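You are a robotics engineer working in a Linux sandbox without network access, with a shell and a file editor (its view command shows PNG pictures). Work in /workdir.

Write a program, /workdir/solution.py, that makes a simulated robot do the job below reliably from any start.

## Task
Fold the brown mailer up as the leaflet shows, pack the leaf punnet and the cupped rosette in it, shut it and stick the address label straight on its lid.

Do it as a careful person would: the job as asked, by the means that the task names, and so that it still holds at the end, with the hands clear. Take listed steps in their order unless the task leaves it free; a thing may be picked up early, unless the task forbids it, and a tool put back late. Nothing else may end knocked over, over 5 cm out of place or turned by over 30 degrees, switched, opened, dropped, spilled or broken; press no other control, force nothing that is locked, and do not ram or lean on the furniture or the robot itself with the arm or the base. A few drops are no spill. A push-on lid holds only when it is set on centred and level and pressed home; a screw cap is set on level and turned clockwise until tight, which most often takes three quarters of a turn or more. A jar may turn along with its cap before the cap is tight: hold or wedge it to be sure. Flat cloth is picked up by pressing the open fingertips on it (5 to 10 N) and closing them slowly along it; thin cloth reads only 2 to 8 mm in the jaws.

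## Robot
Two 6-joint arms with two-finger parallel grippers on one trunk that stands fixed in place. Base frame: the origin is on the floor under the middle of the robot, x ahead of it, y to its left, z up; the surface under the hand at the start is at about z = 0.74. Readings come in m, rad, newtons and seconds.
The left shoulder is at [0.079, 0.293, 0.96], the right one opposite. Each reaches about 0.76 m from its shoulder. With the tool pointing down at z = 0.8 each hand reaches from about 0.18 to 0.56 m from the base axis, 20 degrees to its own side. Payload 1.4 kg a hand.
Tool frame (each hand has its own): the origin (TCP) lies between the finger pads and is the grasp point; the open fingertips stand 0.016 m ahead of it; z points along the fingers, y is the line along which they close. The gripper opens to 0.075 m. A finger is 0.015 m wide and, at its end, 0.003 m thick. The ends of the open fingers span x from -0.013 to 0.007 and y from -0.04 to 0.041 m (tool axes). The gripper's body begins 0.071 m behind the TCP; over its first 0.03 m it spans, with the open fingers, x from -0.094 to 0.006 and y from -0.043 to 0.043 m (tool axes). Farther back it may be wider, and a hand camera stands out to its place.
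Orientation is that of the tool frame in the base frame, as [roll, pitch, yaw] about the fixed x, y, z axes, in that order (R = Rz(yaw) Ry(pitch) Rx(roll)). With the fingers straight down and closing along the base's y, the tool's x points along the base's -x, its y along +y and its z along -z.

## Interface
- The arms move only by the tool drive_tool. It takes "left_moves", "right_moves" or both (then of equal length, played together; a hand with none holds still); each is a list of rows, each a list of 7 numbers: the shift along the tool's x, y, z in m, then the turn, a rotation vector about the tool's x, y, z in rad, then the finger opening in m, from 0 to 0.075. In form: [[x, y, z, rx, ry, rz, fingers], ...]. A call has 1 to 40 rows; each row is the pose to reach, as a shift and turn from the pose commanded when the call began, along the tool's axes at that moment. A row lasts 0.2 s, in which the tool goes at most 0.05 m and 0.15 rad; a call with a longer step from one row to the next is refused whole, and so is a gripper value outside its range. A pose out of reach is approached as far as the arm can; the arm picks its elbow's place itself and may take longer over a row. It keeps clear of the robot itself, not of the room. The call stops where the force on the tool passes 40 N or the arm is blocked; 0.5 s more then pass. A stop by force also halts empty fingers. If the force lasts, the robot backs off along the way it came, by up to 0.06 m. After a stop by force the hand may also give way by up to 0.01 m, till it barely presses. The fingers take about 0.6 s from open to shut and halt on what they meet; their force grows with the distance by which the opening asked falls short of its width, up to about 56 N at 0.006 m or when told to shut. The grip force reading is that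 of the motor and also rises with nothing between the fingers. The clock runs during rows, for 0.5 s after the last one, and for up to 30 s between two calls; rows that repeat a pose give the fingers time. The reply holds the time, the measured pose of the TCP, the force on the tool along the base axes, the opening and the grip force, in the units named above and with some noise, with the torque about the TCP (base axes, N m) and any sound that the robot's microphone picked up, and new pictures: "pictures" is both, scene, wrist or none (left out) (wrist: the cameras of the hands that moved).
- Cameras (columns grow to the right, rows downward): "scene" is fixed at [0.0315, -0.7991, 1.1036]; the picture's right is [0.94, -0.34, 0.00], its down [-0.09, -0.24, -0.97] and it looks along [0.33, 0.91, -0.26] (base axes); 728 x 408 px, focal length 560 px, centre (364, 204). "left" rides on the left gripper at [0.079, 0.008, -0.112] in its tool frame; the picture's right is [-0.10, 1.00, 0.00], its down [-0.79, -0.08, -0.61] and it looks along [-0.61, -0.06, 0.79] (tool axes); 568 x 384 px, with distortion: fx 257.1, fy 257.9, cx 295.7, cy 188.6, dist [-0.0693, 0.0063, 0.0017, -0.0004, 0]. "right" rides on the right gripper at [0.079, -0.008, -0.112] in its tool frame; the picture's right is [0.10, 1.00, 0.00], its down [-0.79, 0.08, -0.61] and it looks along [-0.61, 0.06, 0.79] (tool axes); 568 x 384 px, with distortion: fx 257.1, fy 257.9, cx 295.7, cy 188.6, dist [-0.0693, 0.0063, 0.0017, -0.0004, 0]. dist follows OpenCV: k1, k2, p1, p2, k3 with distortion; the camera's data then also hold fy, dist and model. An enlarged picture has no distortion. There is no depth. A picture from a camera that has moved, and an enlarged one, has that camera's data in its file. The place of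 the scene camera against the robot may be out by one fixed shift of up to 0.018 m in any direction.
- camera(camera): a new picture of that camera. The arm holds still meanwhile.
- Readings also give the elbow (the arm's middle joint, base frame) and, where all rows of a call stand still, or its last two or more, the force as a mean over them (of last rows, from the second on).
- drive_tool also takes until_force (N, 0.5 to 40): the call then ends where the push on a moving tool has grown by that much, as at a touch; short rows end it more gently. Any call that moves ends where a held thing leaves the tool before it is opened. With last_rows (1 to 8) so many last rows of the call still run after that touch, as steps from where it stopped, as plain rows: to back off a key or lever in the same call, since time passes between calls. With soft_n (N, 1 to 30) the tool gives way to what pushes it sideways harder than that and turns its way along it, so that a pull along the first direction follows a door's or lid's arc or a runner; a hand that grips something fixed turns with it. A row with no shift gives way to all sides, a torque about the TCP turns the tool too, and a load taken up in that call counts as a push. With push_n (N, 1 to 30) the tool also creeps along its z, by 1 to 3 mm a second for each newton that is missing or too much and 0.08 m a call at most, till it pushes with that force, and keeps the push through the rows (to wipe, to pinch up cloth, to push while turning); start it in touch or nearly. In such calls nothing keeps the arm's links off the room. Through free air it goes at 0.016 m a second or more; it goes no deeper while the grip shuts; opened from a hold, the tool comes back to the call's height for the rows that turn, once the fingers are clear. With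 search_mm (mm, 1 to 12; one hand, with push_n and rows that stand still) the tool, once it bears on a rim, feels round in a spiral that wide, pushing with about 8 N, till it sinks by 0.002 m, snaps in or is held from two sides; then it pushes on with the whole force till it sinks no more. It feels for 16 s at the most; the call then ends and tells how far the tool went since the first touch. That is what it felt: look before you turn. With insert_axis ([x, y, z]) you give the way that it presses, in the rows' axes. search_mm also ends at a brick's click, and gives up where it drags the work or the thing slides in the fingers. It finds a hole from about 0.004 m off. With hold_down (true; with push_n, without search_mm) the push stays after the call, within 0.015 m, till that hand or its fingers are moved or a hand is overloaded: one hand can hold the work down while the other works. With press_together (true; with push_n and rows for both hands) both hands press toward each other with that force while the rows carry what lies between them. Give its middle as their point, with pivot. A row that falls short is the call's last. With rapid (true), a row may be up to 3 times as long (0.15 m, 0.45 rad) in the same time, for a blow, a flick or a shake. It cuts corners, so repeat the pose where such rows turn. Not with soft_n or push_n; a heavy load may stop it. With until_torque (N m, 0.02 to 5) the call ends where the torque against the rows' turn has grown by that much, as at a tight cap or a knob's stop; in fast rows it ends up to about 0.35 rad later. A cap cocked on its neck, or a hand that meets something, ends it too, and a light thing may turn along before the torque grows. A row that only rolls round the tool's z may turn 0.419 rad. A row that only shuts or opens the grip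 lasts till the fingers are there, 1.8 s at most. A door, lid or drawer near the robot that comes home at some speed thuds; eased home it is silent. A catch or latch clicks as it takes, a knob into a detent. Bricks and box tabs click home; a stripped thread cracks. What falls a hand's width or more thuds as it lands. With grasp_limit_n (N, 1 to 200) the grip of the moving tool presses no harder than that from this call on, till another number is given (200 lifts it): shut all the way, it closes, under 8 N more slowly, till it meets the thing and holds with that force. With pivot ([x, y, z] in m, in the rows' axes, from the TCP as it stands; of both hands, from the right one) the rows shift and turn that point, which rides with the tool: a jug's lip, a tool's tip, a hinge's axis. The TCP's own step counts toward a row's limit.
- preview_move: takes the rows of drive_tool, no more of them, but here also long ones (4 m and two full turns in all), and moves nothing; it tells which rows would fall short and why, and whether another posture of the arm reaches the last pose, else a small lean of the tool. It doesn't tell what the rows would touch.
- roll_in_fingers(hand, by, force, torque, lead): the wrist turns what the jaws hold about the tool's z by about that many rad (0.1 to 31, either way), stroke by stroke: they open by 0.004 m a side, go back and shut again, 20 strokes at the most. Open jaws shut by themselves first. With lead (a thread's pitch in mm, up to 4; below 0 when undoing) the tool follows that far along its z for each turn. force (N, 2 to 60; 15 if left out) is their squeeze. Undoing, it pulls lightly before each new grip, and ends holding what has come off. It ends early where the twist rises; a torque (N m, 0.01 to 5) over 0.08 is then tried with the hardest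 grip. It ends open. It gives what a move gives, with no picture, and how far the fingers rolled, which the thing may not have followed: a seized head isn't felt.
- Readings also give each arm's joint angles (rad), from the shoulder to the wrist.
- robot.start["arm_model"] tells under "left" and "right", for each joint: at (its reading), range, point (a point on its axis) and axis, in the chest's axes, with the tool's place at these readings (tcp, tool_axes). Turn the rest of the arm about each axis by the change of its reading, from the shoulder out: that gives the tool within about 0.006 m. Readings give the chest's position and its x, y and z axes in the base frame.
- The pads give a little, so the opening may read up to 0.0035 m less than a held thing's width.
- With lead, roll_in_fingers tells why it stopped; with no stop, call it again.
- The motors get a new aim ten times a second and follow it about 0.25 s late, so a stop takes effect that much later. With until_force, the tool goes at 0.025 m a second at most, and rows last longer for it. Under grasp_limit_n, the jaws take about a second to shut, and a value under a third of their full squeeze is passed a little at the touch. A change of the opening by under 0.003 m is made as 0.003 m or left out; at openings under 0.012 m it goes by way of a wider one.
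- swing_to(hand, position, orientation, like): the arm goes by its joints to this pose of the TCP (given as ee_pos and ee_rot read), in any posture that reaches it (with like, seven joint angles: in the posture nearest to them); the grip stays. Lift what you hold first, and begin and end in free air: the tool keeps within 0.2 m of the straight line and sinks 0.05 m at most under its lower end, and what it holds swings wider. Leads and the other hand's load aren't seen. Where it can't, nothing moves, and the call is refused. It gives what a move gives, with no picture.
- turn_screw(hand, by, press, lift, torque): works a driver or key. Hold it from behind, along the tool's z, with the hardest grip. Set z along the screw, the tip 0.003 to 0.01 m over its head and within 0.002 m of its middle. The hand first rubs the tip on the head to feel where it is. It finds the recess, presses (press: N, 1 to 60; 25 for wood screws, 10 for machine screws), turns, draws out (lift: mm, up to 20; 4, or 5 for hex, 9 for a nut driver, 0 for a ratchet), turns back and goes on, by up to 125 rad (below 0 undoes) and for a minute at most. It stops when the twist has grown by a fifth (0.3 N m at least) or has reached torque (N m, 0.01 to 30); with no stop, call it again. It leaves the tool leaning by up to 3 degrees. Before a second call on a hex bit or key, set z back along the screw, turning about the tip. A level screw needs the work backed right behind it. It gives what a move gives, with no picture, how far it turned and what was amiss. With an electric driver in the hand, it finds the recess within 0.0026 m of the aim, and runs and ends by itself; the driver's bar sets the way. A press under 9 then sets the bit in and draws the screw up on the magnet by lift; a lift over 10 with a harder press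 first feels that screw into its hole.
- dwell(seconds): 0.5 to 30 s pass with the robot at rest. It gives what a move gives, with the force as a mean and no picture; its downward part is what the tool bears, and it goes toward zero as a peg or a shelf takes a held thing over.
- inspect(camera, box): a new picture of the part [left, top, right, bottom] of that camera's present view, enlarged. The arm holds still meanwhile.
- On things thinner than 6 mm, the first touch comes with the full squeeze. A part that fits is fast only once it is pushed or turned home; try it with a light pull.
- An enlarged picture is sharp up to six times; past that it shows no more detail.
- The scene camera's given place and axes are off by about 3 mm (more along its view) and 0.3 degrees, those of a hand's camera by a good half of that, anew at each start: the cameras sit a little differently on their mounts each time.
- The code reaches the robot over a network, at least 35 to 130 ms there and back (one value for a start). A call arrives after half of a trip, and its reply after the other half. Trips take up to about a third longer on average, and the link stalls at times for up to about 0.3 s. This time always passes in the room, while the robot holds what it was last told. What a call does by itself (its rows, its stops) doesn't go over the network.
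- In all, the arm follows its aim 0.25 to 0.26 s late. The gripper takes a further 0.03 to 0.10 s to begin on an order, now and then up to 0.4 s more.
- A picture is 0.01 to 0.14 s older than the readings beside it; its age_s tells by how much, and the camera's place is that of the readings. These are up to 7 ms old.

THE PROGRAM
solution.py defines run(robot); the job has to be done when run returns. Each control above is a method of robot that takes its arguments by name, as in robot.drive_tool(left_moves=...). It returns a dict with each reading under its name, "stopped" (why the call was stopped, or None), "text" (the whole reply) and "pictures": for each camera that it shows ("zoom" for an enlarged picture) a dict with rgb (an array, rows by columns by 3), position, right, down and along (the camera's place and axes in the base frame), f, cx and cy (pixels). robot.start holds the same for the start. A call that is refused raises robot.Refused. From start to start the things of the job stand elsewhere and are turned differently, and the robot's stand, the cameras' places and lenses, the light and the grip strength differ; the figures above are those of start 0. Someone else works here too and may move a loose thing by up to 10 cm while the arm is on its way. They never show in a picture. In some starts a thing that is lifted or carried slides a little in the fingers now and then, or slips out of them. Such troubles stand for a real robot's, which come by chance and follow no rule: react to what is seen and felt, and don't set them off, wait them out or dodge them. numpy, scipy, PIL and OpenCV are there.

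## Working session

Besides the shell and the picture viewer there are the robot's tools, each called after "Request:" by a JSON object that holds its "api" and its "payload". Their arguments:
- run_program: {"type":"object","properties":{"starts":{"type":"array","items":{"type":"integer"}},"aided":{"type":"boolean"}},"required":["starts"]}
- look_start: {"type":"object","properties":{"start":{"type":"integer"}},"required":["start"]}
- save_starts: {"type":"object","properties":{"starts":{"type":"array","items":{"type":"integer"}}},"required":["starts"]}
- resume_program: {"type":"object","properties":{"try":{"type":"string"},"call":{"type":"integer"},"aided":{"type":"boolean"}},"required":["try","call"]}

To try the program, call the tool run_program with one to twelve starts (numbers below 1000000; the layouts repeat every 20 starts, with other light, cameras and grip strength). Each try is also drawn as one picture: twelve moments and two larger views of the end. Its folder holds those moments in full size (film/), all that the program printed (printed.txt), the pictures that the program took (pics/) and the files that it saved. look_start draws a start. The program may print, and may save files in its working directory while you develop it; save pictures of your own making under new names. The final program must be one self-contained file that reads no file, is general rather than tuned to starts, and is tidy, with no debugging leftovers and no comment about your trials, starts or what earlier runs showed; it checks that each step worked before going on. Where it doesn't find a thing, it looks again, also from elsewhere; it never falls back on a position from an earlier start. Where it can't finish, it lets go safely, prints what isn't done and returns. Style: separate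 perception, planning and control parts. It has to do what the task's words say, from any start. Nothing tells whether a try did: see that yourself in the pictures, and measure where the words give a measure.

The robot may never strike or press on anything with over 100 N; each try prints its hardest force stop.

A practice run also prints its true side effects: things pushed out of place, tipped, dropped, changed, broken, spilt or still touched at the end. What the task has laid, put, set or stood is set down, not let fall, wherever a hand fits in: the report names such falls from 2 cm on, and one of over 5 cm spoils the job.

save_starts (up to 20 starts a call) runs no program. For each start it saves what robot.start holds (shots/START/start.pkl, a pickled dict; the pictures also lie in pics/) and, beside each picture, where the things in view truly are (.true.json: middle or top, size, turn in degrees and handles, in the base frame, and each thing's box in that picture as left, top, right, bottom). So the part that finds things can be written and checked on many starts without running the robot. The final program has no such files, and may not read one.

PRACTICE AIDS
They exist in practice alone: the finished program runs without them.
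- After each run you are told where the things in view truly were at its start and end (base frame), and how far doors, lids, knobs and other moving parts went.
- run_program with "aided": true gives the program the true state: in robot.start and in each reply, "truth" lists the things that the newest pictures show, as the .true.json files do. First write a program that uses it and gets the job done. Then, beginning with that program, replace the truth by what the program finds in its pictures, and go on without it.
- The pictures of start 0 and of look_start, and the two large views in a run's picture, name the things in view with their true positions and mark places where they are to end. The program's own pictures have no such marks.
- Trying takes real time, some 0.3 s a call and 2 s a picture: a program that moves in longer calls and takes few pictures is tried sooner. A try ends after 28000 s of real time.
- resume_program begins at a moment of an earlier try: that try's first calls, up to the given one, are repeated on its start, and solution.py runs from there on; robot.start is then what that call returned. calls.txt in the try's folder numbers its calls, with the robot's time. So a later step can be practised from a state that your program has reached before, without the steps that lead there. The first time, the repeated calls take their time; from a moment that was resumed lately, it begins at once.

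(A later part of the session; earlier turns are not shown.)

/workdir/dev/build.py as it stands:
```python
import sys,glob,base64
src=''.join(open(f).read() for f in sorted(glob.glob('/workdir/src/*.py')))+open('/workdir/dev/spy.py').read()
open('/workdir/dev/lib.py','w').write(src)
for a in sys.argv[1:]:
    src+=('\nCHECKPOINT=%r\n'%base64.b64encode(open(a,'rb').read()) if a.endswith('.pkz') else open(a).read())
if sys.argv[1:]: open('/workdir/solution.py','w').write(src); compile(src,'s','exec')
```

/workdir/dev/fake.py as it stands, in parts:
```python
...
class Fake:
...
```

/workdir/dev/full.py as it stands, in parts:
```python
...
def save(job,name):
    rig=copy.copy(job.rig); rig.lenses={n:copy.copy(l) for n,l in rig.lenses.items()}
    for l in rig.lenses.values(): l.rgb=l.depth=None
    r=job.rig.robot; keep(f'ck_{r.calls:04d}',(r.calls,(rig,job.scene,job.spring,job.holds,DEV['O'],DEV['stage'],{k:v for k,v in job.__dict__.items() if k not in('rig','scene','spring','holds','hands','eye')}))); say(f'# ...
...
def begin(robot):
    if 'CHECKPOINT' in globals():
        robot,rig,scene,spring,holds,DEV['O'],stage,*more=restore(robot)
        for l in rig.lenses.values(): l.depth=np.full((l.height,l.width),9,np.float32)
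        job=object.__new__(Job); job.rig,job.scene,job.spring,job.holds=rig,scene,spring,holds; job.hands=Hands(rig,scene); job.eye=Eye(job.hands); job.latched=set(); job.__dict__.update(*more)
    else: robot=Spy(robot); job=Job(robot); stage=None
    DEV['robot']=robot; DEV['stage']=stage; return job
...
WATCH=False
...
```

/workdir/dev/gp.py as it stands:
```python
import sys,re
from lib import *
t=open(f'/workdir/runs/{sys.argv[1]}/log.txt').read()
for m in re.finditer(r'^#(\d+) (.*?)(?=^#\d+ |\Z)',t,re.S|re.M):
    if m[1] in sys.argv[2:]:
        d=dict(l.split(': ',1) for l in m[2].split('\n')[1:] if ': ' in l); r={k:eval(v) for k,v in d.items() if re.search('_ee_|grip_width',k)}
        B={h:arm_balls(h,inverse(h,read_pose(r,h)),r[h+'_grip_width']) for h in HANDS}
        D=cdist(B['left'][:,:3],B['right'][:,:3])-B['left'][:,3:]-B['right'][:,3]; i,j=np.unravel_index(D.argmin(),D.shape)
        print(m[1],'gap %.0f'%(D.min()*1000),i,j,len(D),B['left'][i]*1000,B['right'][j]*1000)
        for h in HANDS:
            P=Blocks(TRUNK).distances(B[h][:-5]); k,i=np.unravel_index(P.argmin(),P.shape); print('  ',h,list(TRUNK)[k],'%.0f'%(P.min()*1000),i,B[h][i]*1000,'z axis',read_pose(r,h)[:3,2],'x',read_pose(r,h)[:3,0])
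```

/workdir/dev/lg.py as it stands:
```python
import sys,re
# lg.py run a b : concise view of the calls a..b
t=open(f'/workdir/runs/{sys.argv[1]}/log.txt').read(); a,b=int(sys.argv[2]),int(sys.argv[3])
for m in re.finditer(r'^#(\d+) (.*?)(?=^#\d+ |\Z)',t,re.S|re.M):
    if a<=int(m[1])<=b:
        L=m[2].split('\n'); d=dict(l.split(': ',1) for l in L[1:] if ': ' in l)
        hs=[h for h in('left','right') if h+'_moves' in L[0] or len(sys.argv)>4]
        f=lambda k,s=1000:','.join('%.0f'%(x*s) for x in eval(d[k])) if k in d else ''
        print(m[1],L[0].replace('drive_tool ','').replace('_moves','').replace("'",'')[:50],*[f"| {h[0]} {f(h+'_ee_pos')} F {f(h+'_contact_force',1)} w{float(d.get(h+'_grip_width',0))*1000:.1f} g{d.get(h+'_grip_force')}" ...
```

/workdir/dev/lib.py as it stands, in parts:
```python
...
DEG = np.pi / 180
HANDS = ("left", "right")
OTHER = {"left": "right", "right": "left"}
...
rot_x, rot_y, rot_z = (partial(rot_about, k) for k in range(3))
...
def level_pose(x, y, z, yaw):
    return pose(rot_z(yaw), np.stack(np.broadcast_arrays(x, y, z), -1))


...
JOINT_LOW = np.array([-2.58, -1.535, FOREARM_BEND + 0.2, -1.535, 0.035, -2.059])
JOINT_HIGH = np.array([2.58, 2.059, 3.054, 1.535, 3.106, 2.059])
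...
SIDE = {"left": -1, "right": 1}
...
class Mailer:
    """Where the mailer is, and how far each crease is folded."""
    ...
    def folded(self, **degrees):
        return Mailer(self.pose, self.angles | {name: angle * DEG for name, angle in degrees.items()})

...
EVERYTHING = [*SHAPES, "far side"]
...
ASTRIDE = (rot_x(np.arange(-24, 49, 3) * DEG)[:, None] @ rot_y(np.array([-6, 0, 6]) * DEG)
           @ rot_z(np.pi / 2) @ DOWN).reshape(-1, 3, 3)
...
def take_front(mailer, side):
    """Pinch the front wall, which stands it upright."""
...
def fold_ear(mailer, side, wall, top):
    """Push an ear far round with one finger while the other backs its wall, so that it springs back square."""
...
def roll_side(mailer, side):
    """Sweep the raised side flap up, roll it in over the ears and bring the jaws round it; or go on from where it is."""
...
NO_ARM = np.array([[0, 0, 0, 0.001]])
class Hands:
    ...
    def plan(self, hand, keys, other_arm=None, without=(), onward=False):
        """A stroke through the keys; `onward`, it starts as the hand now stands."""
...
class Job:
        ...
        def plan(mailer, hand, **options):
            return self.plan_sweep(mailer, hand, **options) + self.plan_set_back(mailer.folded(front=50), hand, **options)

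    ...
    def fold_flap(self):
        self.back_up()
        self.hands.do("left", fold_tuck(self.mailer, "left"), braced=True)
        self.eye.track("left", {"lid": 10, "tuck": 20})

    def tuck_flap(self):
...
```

```bash
cd /workdir; cat > dev/sm.sh <<'E'
#!/bin/bash
# sm.sh run from-pattern [maxlines]
sed -n "/$2/,\$p" /workdir/runs/$1/dev.txt | grep -v '^     #' | grep -vE 'spring|left the tool|^  site|stroke on .* cost [0-9]\.[0-9] $|^$' | sed 's/ t=[0-9]*$//; s/^  //; s/ track / /; s/out of reach, approached as far as the arm can: row [0-9]*//' | cut -c1-${4:-150} | head -${3:-40}
E
chmod +x dev/sm.sh; for s in 1 2; do echo == $s; dev/sm.sh 105_start$s 'roll' 34; done
```

```text
== 1
#208 roll right
~~ 222 heard: click
latch w9.3 moved -5.9
#239 r5 s=0.58 F=88 B=89 L=4 lbe=-13 (424 -10 0 -106.2) | -0.4 -0.1 -0.9 -0.0° rfe+5 ri+10 rt-3  
#239 set_ear left back
#249 l2 s=0.57 F=90 B=89 L=4 lbe?-13 (424 -13 0 -106.4) | 0.3 1.3 -0.2 0.1° rfe+6 ri+10 rt-3 rbe+6  
#262 l5 s=0.50 F=90 B=89 L=4 lbe=-13 (351 -180 0 -94.2) | -0.0 0.2 -0.7 -0.0° rfe+6 ri+9 rt-3 rbe+6  
#262 left stroke on left back ear cost 14.0 {}
#278 l5 s=0.47 F=90 B=91 L=4 lbe=7 (351 -181 0 -94.6) | 0.7 0.1 -0.0 0.1° rfe+6 ri+9 rt-3 rbe+6  
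#278 set_ear left back
#278 left stroke on left back ear cost 13.0 {}
#294 l5 s=0.48 F=90 B=91 L=4 lbe=4 (350 -181 0 -94.1) | 0.7 0.3 -0.4 0.1° rfe+6 ri+9 rt-3 rbe+6  
#294 set_ear left back
#294 left stroke on left back ear cost 11.7 
#306 l2 s=0.48 F=90 B=91 L=4 lbe?87 (350 -182 0 -94.6) | 0.0 0.7 -0.5 0.1° rfe+6 ri+9 rt-3 rbe+6  
#306 set_ear left front
#322 l5 s=0.47 F=90 B=91 L=4 lfe=94 lbe=86 (351 -182 0 -94.8) | 0.5 0.4 -0.7 0.0° rfe+6 ri+9 rt-4 rbe+6  
#322 roll left
!! 325 stopped in row 22 (left hand): the force on the tool passed its limit at 42 N (the readings are from after the stop); the commanded pose is now
TROUBLE the left arm was stopped on its way
#344 r5 s=0.54 F=89 B=90 L=14 lo=6 lfe=94 lbe=86 lw=-26 (364 -135 0 -91.3) | -0.0 0.0 -0.3 0.1° rt-10 ri+15 rfe+6 rbe+6 BAD 
#344 roll left
#353 l2 s=0.47 F=90 B=90 L=14 lo?7 lfe=94 lbe?86 lw?-27 (362 -140 0 -91.3) | 0.2 0.8 -0.2 -0.0° rfe+6 F-6 ri+15 rt-10 rbe+6 BAD 
#362 l2 s=0.45 F=90 B=90 L=14 lo?7 lfe=94 lbe?87 lw=-26 (378 -200 0 -90.1) | 0.2 0.3 -0.7 0.1° rfe+6 F-12 ri+15 rt-10 rbe+6 BAD 
TROUBLE the front wall is not between the fingers
#379 r5 s=0.48 F=90 B=90 L=14 lo=6 lfe=94 lbe=86 lw=-26 (377 -203 0 -89.7) | -0.9 -0.5 -0.3 -0.1° rt-10 F-12 lfe-97 ri+14 rfe+6 rbe+6 lo+3 lt-4 BAD 
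#379 roll left
#395 l5 s=0.46 F=90 B=90 L=14 lo?8 lt?-3 lfe=94 lbe?87 lw=-26 (364 -204 0 -90.1) | 0.3 0.5 -0.6 0.0° rfe+6 ri+14 rt-10 rbe+6 BAD 
#411 l5 s=0.47 F=90 B=90 L=14 lo?7 lfe=94 lbe?86 lw=-26 (379 -182 0 -90.0) | 0.7 0.2 -0.7 0.1° rfe+6 ri+14 rt-10 rbe+6  
latch w0.0 moved 0.0
latch w0.0 moved 0.0
latch w0.0 moved 0.0
#459 l5 s=0.50 F=90 B=89 L=11 lo?14 lt=56 li=6 lfe=84 lbe=86 lw=-26 (382 -188 0 -90.7) | 1.3 0.4 -0.9 -0.2° rfe+6 ri+13 rt-11 rbe+6 li+39 lt-40 BAD 
#459 roll left
== 2
#227 roll left
!! 241 None ["left hand  (row 2: the arm would meet the robot's body; short by 0.015 m and 0.035 rad)"]
TROUBLE a move was stopped: None
#259 r5 s=0.43 F=49 B=83 lo=50 lt=51 li=45 lfe=89 lbe=89 rbe=-14 (370 -102 0 -81.8) | 1.0 0.8 -0.4 -0.2° lfe+3 rfe-3 lbe+4  
#259 roll left
#270 l3 s=0.47 F=90 B=81 lo?49 lt=51 li=44 lfe=89 lbe?93 rbe=-14 (337 -99 3 -83.5) tilt u2 v-0 | 0.4 -0.5 -2.1 -0.2° rfe-3 F-11 lfe+3 BAD 
#283 l4 s=0.49 F=93 B=82 lo?49 lt?50 li=44 lfe=89 lbe?93 rbe=-14 (376 -22 -0 -83.4) | 0.3 0.2 -0.4 0.1° rfe-3 lfe+3  
!! 296 stopped in row 6 (left hand): the force on the tool passed its limit at 42 N (the readings are from after the stop); the commanded pose is now 
TROUBLE a move was stopped: stopped in row 6 (left hand): the force on the tool passed its limit at 42 N (the readings are from after the stop); the c
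#313 r5 s=0.46 F=52 B=81 lo=50 lt=51 li=45 lfe=89 lbe=89 rbe=-14 (398 -17 -0 -77.2) | 0.1 0.5 0.8 -0.0° li+3 lfe+3 lbe+4 lt-5  
#313 roll left
#328 l5 s=0.47 F=89 B=82 lo?49 lt?52 li=44 lfe=89 lbe=89 rbe=-14 (369 -18 1 -77.6) | 0.3 -0.4 -1.0 -0.1° li+3 lbe+4  
#341 l4 s=0.47 F=90 B=84 lo?49 lt?51 li=44 lfe=89 lbe?93 rbe=-14 (411 38 0 -78.9) | -0.3 0.6 -0.9 -0.0° li+4  
latch w8.5 moved 0.2
latch w8.5 moved 0.2
latch w8.5 moved 0.1
#387 l5 s=0.48 F=90 B=87 lo?46 lt?25 li=72 lfe=90 lbe?93 rbe=-14 (412 40 0 -79.1) | -0.6 -0.0 -0.8 0.0° li-15 BAD 
#387 roll left
latch w3.4 moved 0.0
latch w3.4 moved 0.0
latch w3.4 moved 0.0
#430 l5 s=0.48 F=89 B=87 lo?14 lt?24 li=72 lfe=98 lbe?92 rbe=-14 (414 41 0 -79.5) | 1.0 -0.4 -0.6 0.0° li+9  
TROUBLE the left wall did not work
#430 end real 2236
```

```bash
cd /workdir; sed -i 's/| cut -c1/| sed -E "s\/ (r|l)(fe|be|i|t)[+-]([0-9]|1[0-5])\\b\/\/g; s\/ BAD\/\/; s\/stopped in row.*passed its limit\/FORCE\/; s\/\\(the readings.*\/\/" | cut -c1/' dev/sm.sh; echo == 4; dev/sm.sh 105_start4 'set_back' 12 200;  echo == 6; dev/sm.sh 105_start6 'set_back' 36; echo == 3;  dev/sm.sh 105_start3 'fold_sides' 70; grep -h "end real" runs/105*/dev.txt
```

```text
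== 4
#161 set_back 
#185 l2 s=0.53 F=48 B=86 lbe?-9 rbe=-9 (336 -115 0 -81.5) | 0.2 0.1 -0.7 -0.1°   
#185 fold_sides 
#188 set_ear right back
#198 r2 s=0.52 F=87 B=82 lbe=-9 rbe?-9 (312 -127 0 -80.6) | -0.2 1.3 -0.6 0.2°   
!! 202 None ["left hand  (row 1: the arm would meet the robot's body; short by 0.006 m and 0.017 rad)"]
TROUBLE a move was stopped: None
#214 r4 s=0.53 F=49 B=80 lbe=-7 rbe=-9 (332 -32 0 -77.4) | -0.5 -0.0 -1.4 0.2°   
#214 set_ear right back
#215 left stroke on base cost 219.9 {'plinth': 110}
TROUBLE the left hand has no room for its next stroke
#220 r3 s=0.51 F=49 B=80 lbe?-8 rbe=-9 (332 -32 0 -77.3) | -0.5 0.3 -0.4 0.2°   
== 6
#175 set_back 
#199 l3 s=0.51 F=47 B=89 L=13 lbe?-11 rbe=-12 (351 -64 -0 -83.8) | -0.4 1.8 -0.5 -0.0°   
#199 fold_sides 
#202 set_ear right back
#212 r2 s=0.50 F=87 B=85 L=12 lbe=-12 rbe?-11 (329 -75 0 -82.9) | 0.2 1.0 -0.7 -0.1°   
#221 r2 s=0.53 F=88 B=85 L=12 lbe=-12 rbe?-10 (433 38 0 -111.3) | 1.1 0.6 -0.1 -0.2° F-10 
TROUBLE the front wall is not between the fingers
#234 l3 s=0.51 F=50 B=84 L=12 lbe=-12 rbe=-12 (448 35 0 -116.9) | -0.5 0.4 -0.3 -0.2°   
#234 set_ear right back
#242 r2 s=0.52 F=87 B=83 L=12 lbe=-12 rbe?-11 (423 42 0 -116.7) | 1.1 0.4 -0.0 0.1°   
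#251 r2 s=0.52 F=89 B=83 L=12 lbe=-12 rbe?-11 (431 23 0 -110.4) | 1.1 0.3 -0.2 -0.1°   
#265 r2 s=0.52 F=89 B=89 L=10 lbe=-12 rbe?96 (433 24 0 -109.3) | -0.6 -0.3 -0.3 -0.1°   
#265 set_ear right front
#275 r2 s=0.54 F=89 B=88 L=10 lbe=-12 rfe=95 rbe?96 (434 23 0 -109.0) | -1.2 0.1 -0.4 0.0°   
#275 roll right
~~ 291 heard: click
latch w9.2 moved -1.0
#309 r5 s=0.52 F=89 B=89 L=10 lbe=-12 ri?98 (437 26 0 -109.3) | -0.3 0.6 -0.7 -0.1°  
#309 set_ear left back
#326 l5 s=0.46 F=89 B=89 L=10 lbe?-12 (441 25 0 -109.9) | -0.3 0.7 -0.8 0.3° F-17 
#341 l5 s=0.47 F=90 B=89 L=10 lbe?-12 (337 -163 0 -94.6) | -0.1 -0.7 -0.5 -0.4° F-15 
TROUBLE the front wall is not between the fingers
#358 r4 s=0.50 F=90 B=89 L=10 lbe?-12 (337 -162 0 -94.5) | -0.7 0.7 -0.3 -0.0°  
#358 set_ear left back
#367 l2 s=0.55 F=90 B=89 L=10 lbe?-12 (337 -162 0 -94.5) | -0.3 0.1 -0.5 0.1°  
#380 l5 s=0.51 F=90 B=89 L=10 lbe=-12 (338 -162 -0 -95.0) | -0.3 0.5 -0.2 0.1°  
#391 l2 s=0.54 F=90 B=90 L=10 lbe?93 (339 -161 0 -95.0) | 0.2 -0.0 -0.2 0.2°  
#391 set_ear left front
#401 l2 s=0.55 F=90 B=90 L=10 lfe=96 lbe?93 (339 -162 0 -95.6) | 0.7 -0.3 -0.2 0.3°  
#401 roll left
#402 left stroke on left inner cost 193.0 {'lid': 19, 'tuck': 29, 'left wing': 22, 'plinth': 5}
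TROUBLE the left hand has no room for its next stroke
#419 r5 s=0.50 F=89 B=90 L=11 lfe=96 lbe=92 (335 -162 0 -95.2) | -0.6 0.6 -0.1 -0.0°  
#419 roll left
#426 l2 s=0.55 F=90 B=90 L=11 lfe=96 lbe?93 (335 -162 0 -95.1) | -0.5 -0.2 -0.4 0.1°  
#439 l5 s=0.51 F=90 B=90 L=11 lfe=96 lbe=92 (352 -183 0 -100.2) | 0.3 0.1 -0.7 0.0°  
== 3
#191 fold_sides 
#194 set_ear left back
#204 l3 s=0.55 F=87 B=84 lbe?-12 rbe=-13 (312 -15 0 -91.1) | 0.1 0.1 -0.5 0.0° F-14 
#215 l3 s=0.46 F=87 B=84 lbe?-13 rbe=-13 (369 -130 0 -83.4) | -0.3 0.7 0.1 0.4° F-31 
TROUBLE the front wall is not between the fingers
#230 r3 s=0.43 F=49 B=83 lbe?-14 rbe=-13 (384 -131 0 -79.4) | 0.3 -1.2 -0.3 0.1° F+4  
#230 set_ear left back
#238 l2 s=0.51 F=87 B=81 lbe?-13 rbe=-13 (359 -131 0 -79.9) | 0.6 -0.4 -0.1 0.2°   
#247 l2 s=0.48 F=88 B=80 lbe?-12 rbe=-13 (374 -101 0 -84.7) | 0.5 0.2 -0.5 0.2°   
#247 left stroke on left back ear cost 22.2 {'left wing': 5}
#259 l2 s=0.50 F=88 B=88 lbe?92 rbe=-13 (377 -102 -0 -86.4) | 1.0 -0.1 -0.3 0.4°   
#259 set_ear left front
#269 l2 s=0.50 F=88 B=87 lfe=97 lbe=92 rbe=-13 (378 -102 0 -86.5) | 1.4 0.4 -0.1 0.5°  
#269 roll left
~~ 286 heard: click
latch w9.3 moved -1.1
#303 l5 s=0.49 F=89 B=89 rbe=-13 (377 -101 0 -85.4) | 1.7 0.5 -0.4 0.0°  
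#303 set_ear right back
#314 r2 s=0.49 F=90 B=89 rbe?-12 (378 -100 0 -85.2) | 0.7 1.0 0.2 0.3°  
#325 r3 s=0.50 F=90 B=89 rbe?-12 (399 1 0 -100.9) | 1.0 1.2 -0.3 -0.3° F-11 
#338 r2 s=0.46 F=90 B=90 rbe?97 (400 1 0 -100.9) | -0.7 0.7 -0.3 -0.2° F-11 
#338 set_ear right front
#338 right stroke on right front ear cost 16.3 {'front': 3, 'right front ear': 2}
#348 r2 s=0.50 F=90 B=90 rfe=98 rbe=97 (399 1 0 -101.3) | 0.3 0.8 -0.3 0.0° F-12 
#348 roll right
~~ 364 heard: click
latch w8.7 moved -2.5
#383 r5 s=0.45 F=91 B=90 (399 5 0 -100.8) | 0.4 1.0 -0.3 -0.3° F-12 
#383 pack 
#399 r5 s=0.50 F=91 B=90 (401 -6 0 -90.4) | 0.6 -0.7 -0.3 -0.1°  
#407 put_in rosette
#409 look rosette 0.03 r=0.55 (416 265 -172) err 0.3 1.6 72.1°
#418 l5 s=0.50 F=90 B=89 (400 -2 0 -91.1) | -0.6 -0.1 -0.3 0.1°  
#442 put_in punnet
#445 look punnet 0.03 r=0.32 (506 309 115) err -0.6 2.2 -0.7°
#454 l5 s=0.48 F=90 B=89 ri?99 (400 -2 0 -91.1) | -0.7 0.1 -0.4 0.1°  
#486 l5 s=0.47 F=90 B=90 (402 -11 0 -95.5) | -0.3 0.8 -0.4 0.4°  
#486 set_wing right
#496 r2 s=0.49 F=90 B=90 ri?98 (400 -11 0 -94.9) | 1.2 -0.1 0.1 -0.1°  
#512 r2 s=0.51 F=90 B=90 ri?98 rw=92 (399 -8 0 -95.1) | -0.5 0.5 0.2 -0.0°  
#512 set_wing left
#532 l4 s=0.51 F=90 B=90 lt?81 li?100 rw=92 (400 -8 0 -95.1) | 0.3 0.5 -0.4 -0.1°  
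#554 l4 s=0.52 F=90 B=90 lt?80 li?100 lw=94 rw=92 (399 -9 1 -94.4) | -0.4 0.1 -0.4 0.3°  
#554 bend_flap 
#559 l2 s=0.69 F=90 B=91 L=58 lt?80 li?100 lw=94 rw=92 (396 -8 0 -94.9) | 0.3 0.2 -0.5 0.4°  
#573 left stroke on lid cost 11.2 
#583 l2 s=0.61 F=91 B?91 L=54 T=11 lw=94 ri?98 rw=92 (407 -4 0 -93.8) | -0.5 0.6 -0.5 0.0°  
#583 fold_flap 
#615 l2 s=0.60 F?90 B=90 L=45 T?66 lw=94 rw=92 (406 -7 0 -96.7) | -0.2 1.0 -0.3 -0.0°  
#615 tuck_flap 
#646 l3 s=0.63 F=91 B=91 L=54 T=53 lw=94 ri?98 rw=92 (405 -4 0 -99.0) | -0.5 0.4 -0.2 0.2°  
#646 fold_flap 
#675 l3 s=0.62 F?90 B=90 L=43 T?77 lw=94 rw=92 (395 -2 0 -97.9) | 0.1 0.7 -0.2 0.1°  
#675 tuck_flap 
#707 l3 s=0.64 F=91 B=91 L=54 T=60 lw=94 ri?98 rw=92 (392 1 0 -96.2) | 0.1 0.1 -0.3 0.1°  
#707 tuck_flap 
#748 l3 s=0.64 F=91 B=91 L=54 T=60 lw=94 ri?98 rw=92 (387 4 0 -95.1) | 0.2 0.2 -0.3 0.1°  
#748 tuck_flap 
#788 l3 s=0.65 F=91 B=91 L=54 T=60 lw=94 ri?98 rw=92 (382 8 0 -94.5) | 0.1 -0.2 -0.2 -0.0°  
#788 tuck_flap 
#826 l3 s=0.64 F=91 B=91 L=54 T=61 lw=94 ri?98 rw=92 (374 12 0 -91.7) | -0.1 0.1 -0.2 0.1°  
#826 tuck_flap 
#865 l3 s=0.61 F=91 B=91 L=54 T=60 lw=94 rw=92 (368 14 0 -89.8) | 0.3 -0.1 -0.1 -0.4°  
#865 end real 2892
#506 end real 2628 t=1555
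#430 end real 2236 t=1327
#865 end real 2892 t=2059
#238 end real 696 t=667
#562 end real 2439 t=1663
#905 end real 3454 t=2348
```

```bash
cd /workdir; python3 dev/lg.py 105_start3 676 700 | cut -c1-110; ls runs/105_start3/pics | tail -8 | tr '\n' ' '; ls runs/105_start3/film | tr '\n' ' '
```

```text
676 {left: 12} | l 386,32,889 F -4,1,-1 w74.9 g0.1
677 {left: 2} | l 389,31,887 F -1,0,2 w74.9 g0.0
678 {left: 2} | l 385,31,885 F -1,1,1 w74.9 g0.0
679 {left: 4, right: 4} | l 383,30,868 F -0,0,1 w65.0 g0.0 | r 454,5,807 F 2,1,-1 w0.0 g42.1
680 {left: 2} | l 384,31,870 F -0,-0,-1 w65.0 g0.1
681 {left: 2} | l 385,30,870 F 0,-1,-2 w65.0 g0.0
682 {left: 2} | l 386,31,871 F 0,-1,-1 w65.0 g0.0
683 {left: 2} | l 385,32,871 F -2,1,-1 w65.0 g0.1
684 {left: 7, right: 7} | l 382,27,863 F 1,-1,1 w55.1 g1.1 | r 453,7,808 F 4,1,-1 w0.0 g42.4
685 {left: 6, right: 6} | l 379,29,856 F -2,-1,2 w40.8 g1.9 | r 456,7,808 F 5,0,-2 w0.0 g42.2
686 {left: 4, right: 4} | l 379,29,856 F -2,-1,2 w40.8 g1.9 | r 456,7,808 F 6,-1,-2 w0.0 g42.8
687 {left: 4, right: 4} | l 380,29,856 F -3,1,2 w40.8 g1.7 | r 456,7,808 F 6,-0,-2 w0.0 g42.4
688 {left: 4, right: 4} | l 380,29,857 F -3,2,1 w40.8 g2.6 | r 456,7,808 F 7,0,-3 w0.0 g42.4
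689 {left: 4, right: 4} | l 381,30,857 F -4,0,2 w40.8 g3.0 | r 455,7,808 F 8,-1,-3 w0.0 g42.5
690 {left: 4, right: 4} | l 381,30,857 F -6,1,2 w41.1 g3.0 | r 455,7,808 F 7,-2,-2 w0.0 g42.6
691 {left: 4, right: 4} | l 382,29,857 F -6,1,3 w41.1 g3.2 | r 454,7,808 F 9,-1,-3 w0.0 g42.6
692 {left: 8, right: 8} | l 362,31,825 F -2,1,3 w40.6 g1.8 | r 457,6,808 F 6,-0,-0 w0.0 g42.4
693 {left: 5, right: 5} | l 366,38,830 F -2,1,1 w57.5 g0.2 | r 459,5,808 F 2,0,-2 w0.0 g42.4
694 {right: 6} | r 475,-2,801 F -5,-0,1 w0.0 g42.8
695 {left: 10} | l 364,36,828 F -3,3,7 w57.2 g0.1
696 {left: 4} | l 363,34,827 F -2,4,9 w57.2 g0.0
697 {left: 4} | l 363,35,826 F -3,2,14 w57.2 g0.0
698 {left: 8} | l 362,35,865 F 1,-0,-2 w57.2 g0.1
699 {right: 5} | r 476,-2,801 F -3,0,2 w0.0 g42.1
700 {right: 4, grasp_limit_n: 200} | r 476,-2,801 F -4,-0,0 w27.0 g0.0
```

```bash
cd /workdir/dev; cat > r2.py <<'E'
USE_TRUTH=False
def run(robot):
    global WATCH
    job=begin(robot); job.fold_flap(); WATCH=1; job.tuck_flap(); save(job,'end')
E
python3 build.py full.py r2.py ../runs/105_start3/ck_0583.pkz; cd ..; python3 dev/lg.py 105_start1 322 327 b | cut -c1-150;  python3 dev/lg.py 105_start2 236 241 b | cut -c1-130; cd dev; python3 gp.py 105_start2 240 241; python3 gp.py 105_start1 325;  python3 gp.py 105_start4 202; grep -E "track" ../runs/105_start6/dev.txt | head -5 | cut -c1-90
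```

```text
322 inspect {camera: left, box: 4} | l  F  w0.0 gNone | r  F  w0.0 gNone
323 {right: 5} | l 403,-94,898 F -2,1,-0 w37.8 g0.0 | r 307,-223,804 F 0,0,-2 w2.2 g53.9
324 {left: 3} | l 410,-95,899 F -3,2,0 w2.2 g53.8 | r 295,-222,804 F -1,-1,-1 w2.2 g54.1
325 {left: 23} | l 388,-17,872 F -1,-7,5 w9.9 g51.3 | r 324,-163,838 F -1,6,4 w2.8 g53.5 stopped in row 22 (left hand): the force on the tool passed i
326 {left: 5} | l 385,-18,874 F -1,-8,3 w6.8 g53.9 | r 323,-163,838 F -1,6,2 w2.5 g53.6
327 {left: 4, grasp_limit_n: 200} | l 393,-12,872 F 1,-1,-0 w26.7 g1.1 | r 322,-164,838 F -0,1,-1 w2.5 g53.7
236 {left: 3} | l 338,-54,807 F -0,-2,4 w60.1 g0.0 | r 294,-173,786 F -1,-2,31 w2.7 g45.0
237 {left: 5} | l 339,-46,791 F -0,-1,4 w35.9 g1.2 | r 294,-173,786 F -2,-3,32 w2.7 g45.2
238 {left: 5} | l 340,-51,792 F 2,-4,-1 w19.5 g11.1 | r 294,-173,786 F -2,-4,34 w2.7 g44.7
239 {left: 6, grasp_limit_n: 45} | l 340,-50,792 F 1,-1,-3 w18.3 g37.4 | r 294,-173,786 F -2,-3,32 w2.7 g45.3
240 {left: 3, grasp_limit_n: 8} | l 341,-50,792 F 1,-4,-2 w18.7 g8.1 | r 294,-173,786 F -2,-3,33 w2.7 g45.0
241 {left: 10} | l 336,-52,789 F 1,-0,10 w18.3 g7.8 | r 294,-173,786 F -1,-4,30 w2.7 g44.8 left hand out of reach, approached as f
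240 gap 57 47 43 84 [319.91 -72.34 875.98  14.  ] [ 307.53 -150.5   890.82   10.  ]
   left plinth 10 68 [207.45 -38.19 849.9   17.  ] z axis [ 0.53 -0.08 -0.85] x [-0.85 -0.06 -0.53]
   right plinth 72 57 [ 266.35 -210.69  862.45   14.  ] z axis [-0.04  0.68 -0.73] x [ 0.01 -0.73 -0.68]
241 gap 55 47 43 84 [316.26 -73.78 873.18  14.  ] [ 307.63 -150.5   890.72   10.  ]
   left plinth 7 68 [203.84 -38.67 848.23  17.  ] z axis [ 0.52 -0.08 -0.85] x [-0.85 -0.06 -0.52]
   right plinth 72 57 [ 266.45 -210.69  862.35   14.  ] z axis [-0.04  0.68 -0.73] x [ 0.01 -0.73 -0.68]
325 gap 133 22 31 84 [390.38 -30.43 871.74   4.5 ] [ 325.28 -155.24  852.7     4.88]
   left plinth 141 68 [318.49  87.77 945.11  17.  ] z axis [-0.09 -0.89 -0.45] x [-0.95 -0.07  0.31]
   right plinth 97 57 [ 286.33 -213.97  900.97   14.  ] z axis [ 0.05  0.79 -0.61] x [ 0.19 -0.6  -0.77]
202 gap 269 44 79 84 [224.43  -7.13 911.21  14.  ] [  79.68 -303.57  960.     50.  ]
   left plinth 3 68 [200.16 147.27 836.97  17.  ] z axis [ 0.22 -0.6  -0.77] x [-0.31  0.71 -0.63]
   right right shoulder 143 68 [ 248.72 -421.82 1147.42   17.  ] z axis [ 0.02  0.05 -1.  ] x [-0.86 -0.51 -0.04]
  #83 track r2 s=0.66  (302 -58 0 -87.6) | -0.8 0.2 -0.5 0.0°   
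  #100 track r2 s=0.65  (292 -44 0 -93.3) | -0.8 0.2 -0.5 -0.1°   
  #108 track r2 s=0.64  (292 -44 0 -93.3) | -0.4 0.7 -0.4 0.0°   
  #130 track r3 s=0.56 B=33 (292 -44 0 -93.4) | -0.8 -0.6 -0.5 0.0°   
  #149 track l2 s=0.61 B=30 (353 -63 0 -83.8) | -0.6 1.2 -0.7 -0.1°   
```

Request:
{"api": "resume_program", "payload": {"try": "105_start3", "call": 583, "aided": true}}

```text
start 3: the program ran to its end; ended at 1692 s after 78 calls; force stops 0; side effects: none; picture: runs/106_start3/film.png
truly, at the start (base frame, m): brown mailer middle [0.401, -0.031, 0.741], turned -115.0 degrees; leaf punnet middle [0.506, 0.306, 0.76], turned 120.0 degrees; brown mailer inside top [0.405, -0.033, 0.743], turned -115.0 degrees; cupped rosette middle [0.419, 0.256, 0.763], turned 120.0 degrees; address label middle [0.467, -0.353, 0.815], turned -100.0 degrees; brown mailer right front ear middle [0.287, -0.089, 0.741], turned to -0.0 degrees (shut 90.0, open 0.0); brown mailer right outer wall middle [0.352, -0.135, 0.741], turned to -0.0 degrees (shut 90.0, open 0.0); brown mailer right wall top middle [0.337, -0.167, 0.741], turned to -0.0 degrees (shut 90.0, open 0.0); brown mailer right inner wall middle [0.323, -0.198, 0.741], turned to -0.0 degrees (shut 90.0, open 0.0); brown mailer front wall middle [0.329, 0.003, 0.741], turned to 0.0 degrees (shut 90.0, open 0.0); brown mailer right back ear middle [0.43, -0.157, 0.741], turned to 0.0 degrees (shut 90.0, open 0.0); brown mailer back wall middle [0.474, -0.066, 0.741], turned to -0.0 degrees (shut 90.0, open 0.0); brown mailer left front ear middle [0.373, 0.094, 0.741], turned to -0.0 degrees (shut 90.0, open 0.0); brown mailer right lid wing middle [0.505, -0.185, 0.741], turned to 0.0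 degrees (shut 90.0, open 0.0); brown mailer left outer wall middle [0.45, 0.073, 0.741], turned to -0.0 degrees (shut 90.0, open 0.0); brown mailer left wall top middle [0.465, 0.104, 0.741], turned to -0.0 degrees (shut 90.0, open 0.0)
truly, at the end (base frame, m): brown mailer middle [0.403, 0.0, 0.741], turned -98.0 degrees; leaf punnet middle [0.401, -0.02, 0.751], turned 176.0 degrees; brown mailer inside top [0.407, -0.001, 0.743], turned -98.0 degrees; cupped rosette middle [0.416, 0.041, 0.754], turned -173.0 degrees; address label middle [0.467, -0.353, 0.815], turned -100.0 degrees; brown mailer tuck flap middle [0.347, 0.008, 0.851], turned to 49.3 degrees (shut 90.0, open 0.0); brown mailer left lid wing middle [0.41, 0.07, 0.812], turned to 94.3 degrees (shut 90.0, open 0.0); brown mailer lid middle [0.412, -0.001, 0.831], turned to 54.6 degrees (shut 90.0, open 0.0); brown mailer left wall top middle [0.415, 0.079, 0.805], turned to 84.2 degrees (shut 90.0, open 0.0); brown mailer left front ear middle [0.388, 0.083, 0.771], turned to 89.4 degrees (shut 90.0, open 0.0); brown mailer left inner wall middle [0.414, 0.076, 0.775], turned to 95.1 degrees (shut 90.0, open 0.0); brown mailer left outer wall middle [0.415, 0.083, 0.773], turned to 89.6 degrees (shut 90.0, open 0.0); brown mailer front wall middle [0.355, 0.007, 0.773], turned to 90.6 degrees (shut 90.0, open 0.0); brown mailer left back ear middle [0.442, 0.075, 0.771], turned to 89.4 degrees (shut 90.0, open 0.0); brown mailer right lid wing middle [0.389, -0.07, 0.812], turned to 92.0 degrees (shut 90.0, open 0.0); brown mailer back wall middle [0.451, -0.007, 0.773], turned to 90.8 degrees (shut 90.0, open 0.0)
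truly, parts that move: brown mailer right front ear turns from 90 (shut) to 0 (open) degrees: -0 at the start, -5.8 to 164.7 on the way, 90 at the end; brown mailer right outer wall turns from 90 (shut) to 0 (open) degrees: -0 at the start, -0.1 to 90.6 on the way, 89.6 at the end; brown mailer right wall top turns from 90 (shut) to 0 (open) degrees: -0 at the start, -0.2 to 98.1 on the way, 89 at the end; brown mailer right inner wall turns from 90 (shut) to 0 (open) degrees: -0 at the start, -0 to 100.7 on the way, 90.4 at the end; brown mailer front wall turns from 90 (shut) to 0 (open) degrees: 0 at the start, 0 to 96.4 on the way, 90.6 at the end; brown mailer right back ear turns from 90 (shut) to 0 (open) degrees: 0 at the start, -27.8 to 161.7 on the way, 89.8 at the end; brown mailer back wall turns from 90 (shut) to 0 (open) degrees: -0 at the start, -0 to 148.3 on the way, 90.8 at the end; brown mailer left front ear turns from 90 (shut) to 0 (open) degrees: -0 at the start, -1.4 to 162.3 on the way, 89.4 at the end
```

```bash
cd /workdir; sed -n '/tuck_flap/,$p' runs/106_start3/dev.txt | sed -E 's/ (F|B|lw|rw|ri|lt|li|rt)[=?][0-9]+//g; s/^ +//' | cut -c1-140
```

```text
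#621 tuck_flap  t=1637
#621 left stroke on lid cost 4.2 
#629 -20,173,-10 / -20,173,-10 lag 1,-3,1 w68 L=44 T=60 (406 -6 0 -96.9)
#631 -19,230,-3 / -20,245,-2 lag 1,-8,-1 w55 L=56 T=80 (405 -6 0 -97.3)
#639 -21,230,-1 / -20,245,-2 lag -3,-11,-0 w41 L=56 T=102 (405 -5 1 -98.4) tilt u0 v2
#641 -20,232,-2 / -20,245,-2 lag -0,-13,-5 w40 L=76 T=87 (408 -6 0 -97.8)
#643 -21,172,-6 / -20,173,-2 lag -3,-3,-5 w58 L=76 T=66 (407 -4 0 -99.6)
#644 left stroke on lid cost 1.4 
#646 -21,170,-6 / -20,176,-2 lag -4,4,4 w58 L=85 T=53 (407 -4 0 -99.6)
#648 -20,170,-5 / -20,176,-2 lag -3,4,7 w58 L=86 T=50 (407 -4 0 -99.6)
#650 -20,170,-5 / -20,176,-2 lag -3,4,6 w58 L=86 T=46 (407 -4 0 -99.6)
#652 -21,185,-4 / -20,176,-45 lag -4,1,-0 w58 L=55 T=49 (404 -3 0 -98.6)
#661 track l3 s=0.63 L=55 T=49 (404 -3 0 -98.6) | 0.0 0.3 -0.1 0.1° lt-4 li+5 rt-3  
#661 end t=1692
```

```bash
cd /workdir/dev; cat q1.py | head -20 | cut -c1-200; cat > q4.py <<'E'
import sys; sys.argv=['',]
exec(open('/workdir/dev/fake.py').read().split("if __name__")[0]); say=print
print(JOINT_LOW,JOINT_HIGH)
job=begin(Fake(1)); H=job.hands; job.scene.unexplored=set()
A0=ASTRIDE.copy()
def roll2(m,side,flip):
    keys=roll_side(m,side)
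    if flip:
        for k in keys:
            if k.opening: k.ways=k.ways@rot_z(np.pi); k.tool=k.tool*[1,-1,1]
    return keys
for lid in (0,12):
  for y,yaw in((-.18,-95),(-.1,-85),(-.1,-105),(-.02,-80)):
    out=[]
    for x in (.34,.37,.40,.43):
        m=Mailer(level_pose(x,y,.7415,yaw*DEG)).folded(front=90,back=89,lid=lid,**{'left back ear':92,'left front ear':92})
        out.append('%5.0f/%-5.0f'%tuple(min(H.plan('left',roll2(m,'left',f),NO_ARM,EVERYTHING).cost,999) for f in(0,1)))
    print(lid,y,yaw,*out)
E
python3 q4.py
```

```text
from fake import *
import fake
job=begin(Fake(0)); H=job.hands; job.scene.unexplored=set()
def why2(S,o):
    J=H.judge(S.hand,o); worst={}
    for T,k in S.rows:
        for n,c in J.parts(T[None],k.span(),k.slabs()).items(): worst[n]=max(worst.get(n,0),c[0])
    return {n:round(float(c)) for n,c in worst.items() if c>1}
if __name__=='__main__':
  for x,y,yaw in ((.34,0,-90),(.32,-.04,-95),(.34,0,-80),(.34,0,-100)):
    M=Mailer(level_pose(x,y,.7415,yaw*DEG)).folded(back=34)
    for h in HANDS:
        a,b=job.plan_sweep(M,h); print(x,y,yaw,h,'%.0f %.0f'%(a.cost,b.cost),why2(a,b.swept()),why2(b,NO_ARM),[round(gap_between(arm_balls(h,inverse(h,T),k.opening),a.swept()[-len(job.rig[h].balls()):
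[-2.58 -1.53  0.44 -1.53  0.04 -2.06] [2.58 2.06 3.05 1.53 3.11 2.06]
0 -0.18 -95    11/354       4/857       4/882       4/909  
0 -0.1 -85   185/58        5/65        4/85        4/851  
0 -0.1 -105     4/980       4/999       4/999       4/999  
0 -0.02 -80   237/62        4/64        4/83        4/850  
12 -0.18 -95   150/354       6/857       5/882       5/909  
12 -0.1 -85   359/89       10/65        6/85        6/851  
12 -0.1 -105     6/980       5/999       5/999       5/999  
12 -0.02 -80   356/105      25/67        6/83        6/850  
```

```bash
cd /workdir/dev; cat > q4.py <<'E'
import sys,time; sys.argv=['',]
exec(open('/workdir/dev/fake.py').read().split("if __name__")[0]); say=print
job=begin(Fake(1)); H=job.hands; job.scene.unexplored=set(); t0=time.time()
for side in HANDS:
  s=SIDE[side]
  for y,yaw in((.18,5),(.18,15),(.1,-5),(.1,10),(0,-10),(0,0),(0,15),(-.08,0)):
    out=[]
    for x in (.33,.35,.37,.39,.41,.43):
        m=Mailer(level_pose(x,s*y,.7415,(-90+s*yaw)*DEG)).folded(front=90,back=86,lid=8,**{side+' back ear':-12})
        c=[H.plan(side,fold_ear(m,side,w,148),NO_ARM,EVERYTHING).cost for w in('back','front')]+[H.plan(OTHER[side],take_front(m,OTHER[side])[-1:],NO_ARM,EVERYTHING).cost]
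        out.append('%3.0f/%2.0f/%-2.0f'%tuple(np.minimum(c,99)))
    print(side[0],s*y,-90+s*yaw,*out)
  break
print((time.time()-t0)/48)
E
python3 q4.py; grep -A3 "^#325 " ../runs/105_start1/log.txt | cut -c1-200 | head -2; grep -E "site" ../runs/105_start1/dev.txt | tail -5 | tr '\n' ' '
```

```text
l -0.18 -95   7/ 5/0   11/ 5/0   17/ 5/0   33/ 5/0   55/ 5/0   93/ 5/0 
l -0.18 -105  21/ 5/0   31/ 5/0   43/ 5/0   65/ 5/0   90/ 5/0   99/ 5/0 
l -0.1 -85   5/ 7/0    5/ 7/0    5/ 6/0    5/ 5/0    5/ 5/0    7/ 5/0 
l -0.1 -100   5/ 6/0    6/ 5/0   10/ 5/0   16/ 5/0   21/ 5/0   28/ 5/0 
l 0 -80   4/16/0    4/ 9/0    4/ 7/0    4/ 7/0    4/ 6/0    4/ 6/0 
l 0 -90   4/ 8/0    4/ 7/0    4/ 7/0    4/ 6/0    6/ 6/0    8/ 5/0 
l 0 -105   5/ 6/0    7/ 6/0   11/ 6/0   13/ 5/0   17/ 5/0   28/ 5/0 
l 0.08 -90   4/ 8/0    4/ 7/0    4/ 7/0    4/ 6/0    6/ 6/0    9/ 6/0 
0.24776504437128702
#325 drive_tool {'left_moves': 23}
time: 977.0
  site (428 -20 -105) 3.2   site (428 -20 -105) 3.2   site (353 -180 -95) 96.7   site (378 -200 -90) 69.4   site (378 -180 -90) 87.0 
```

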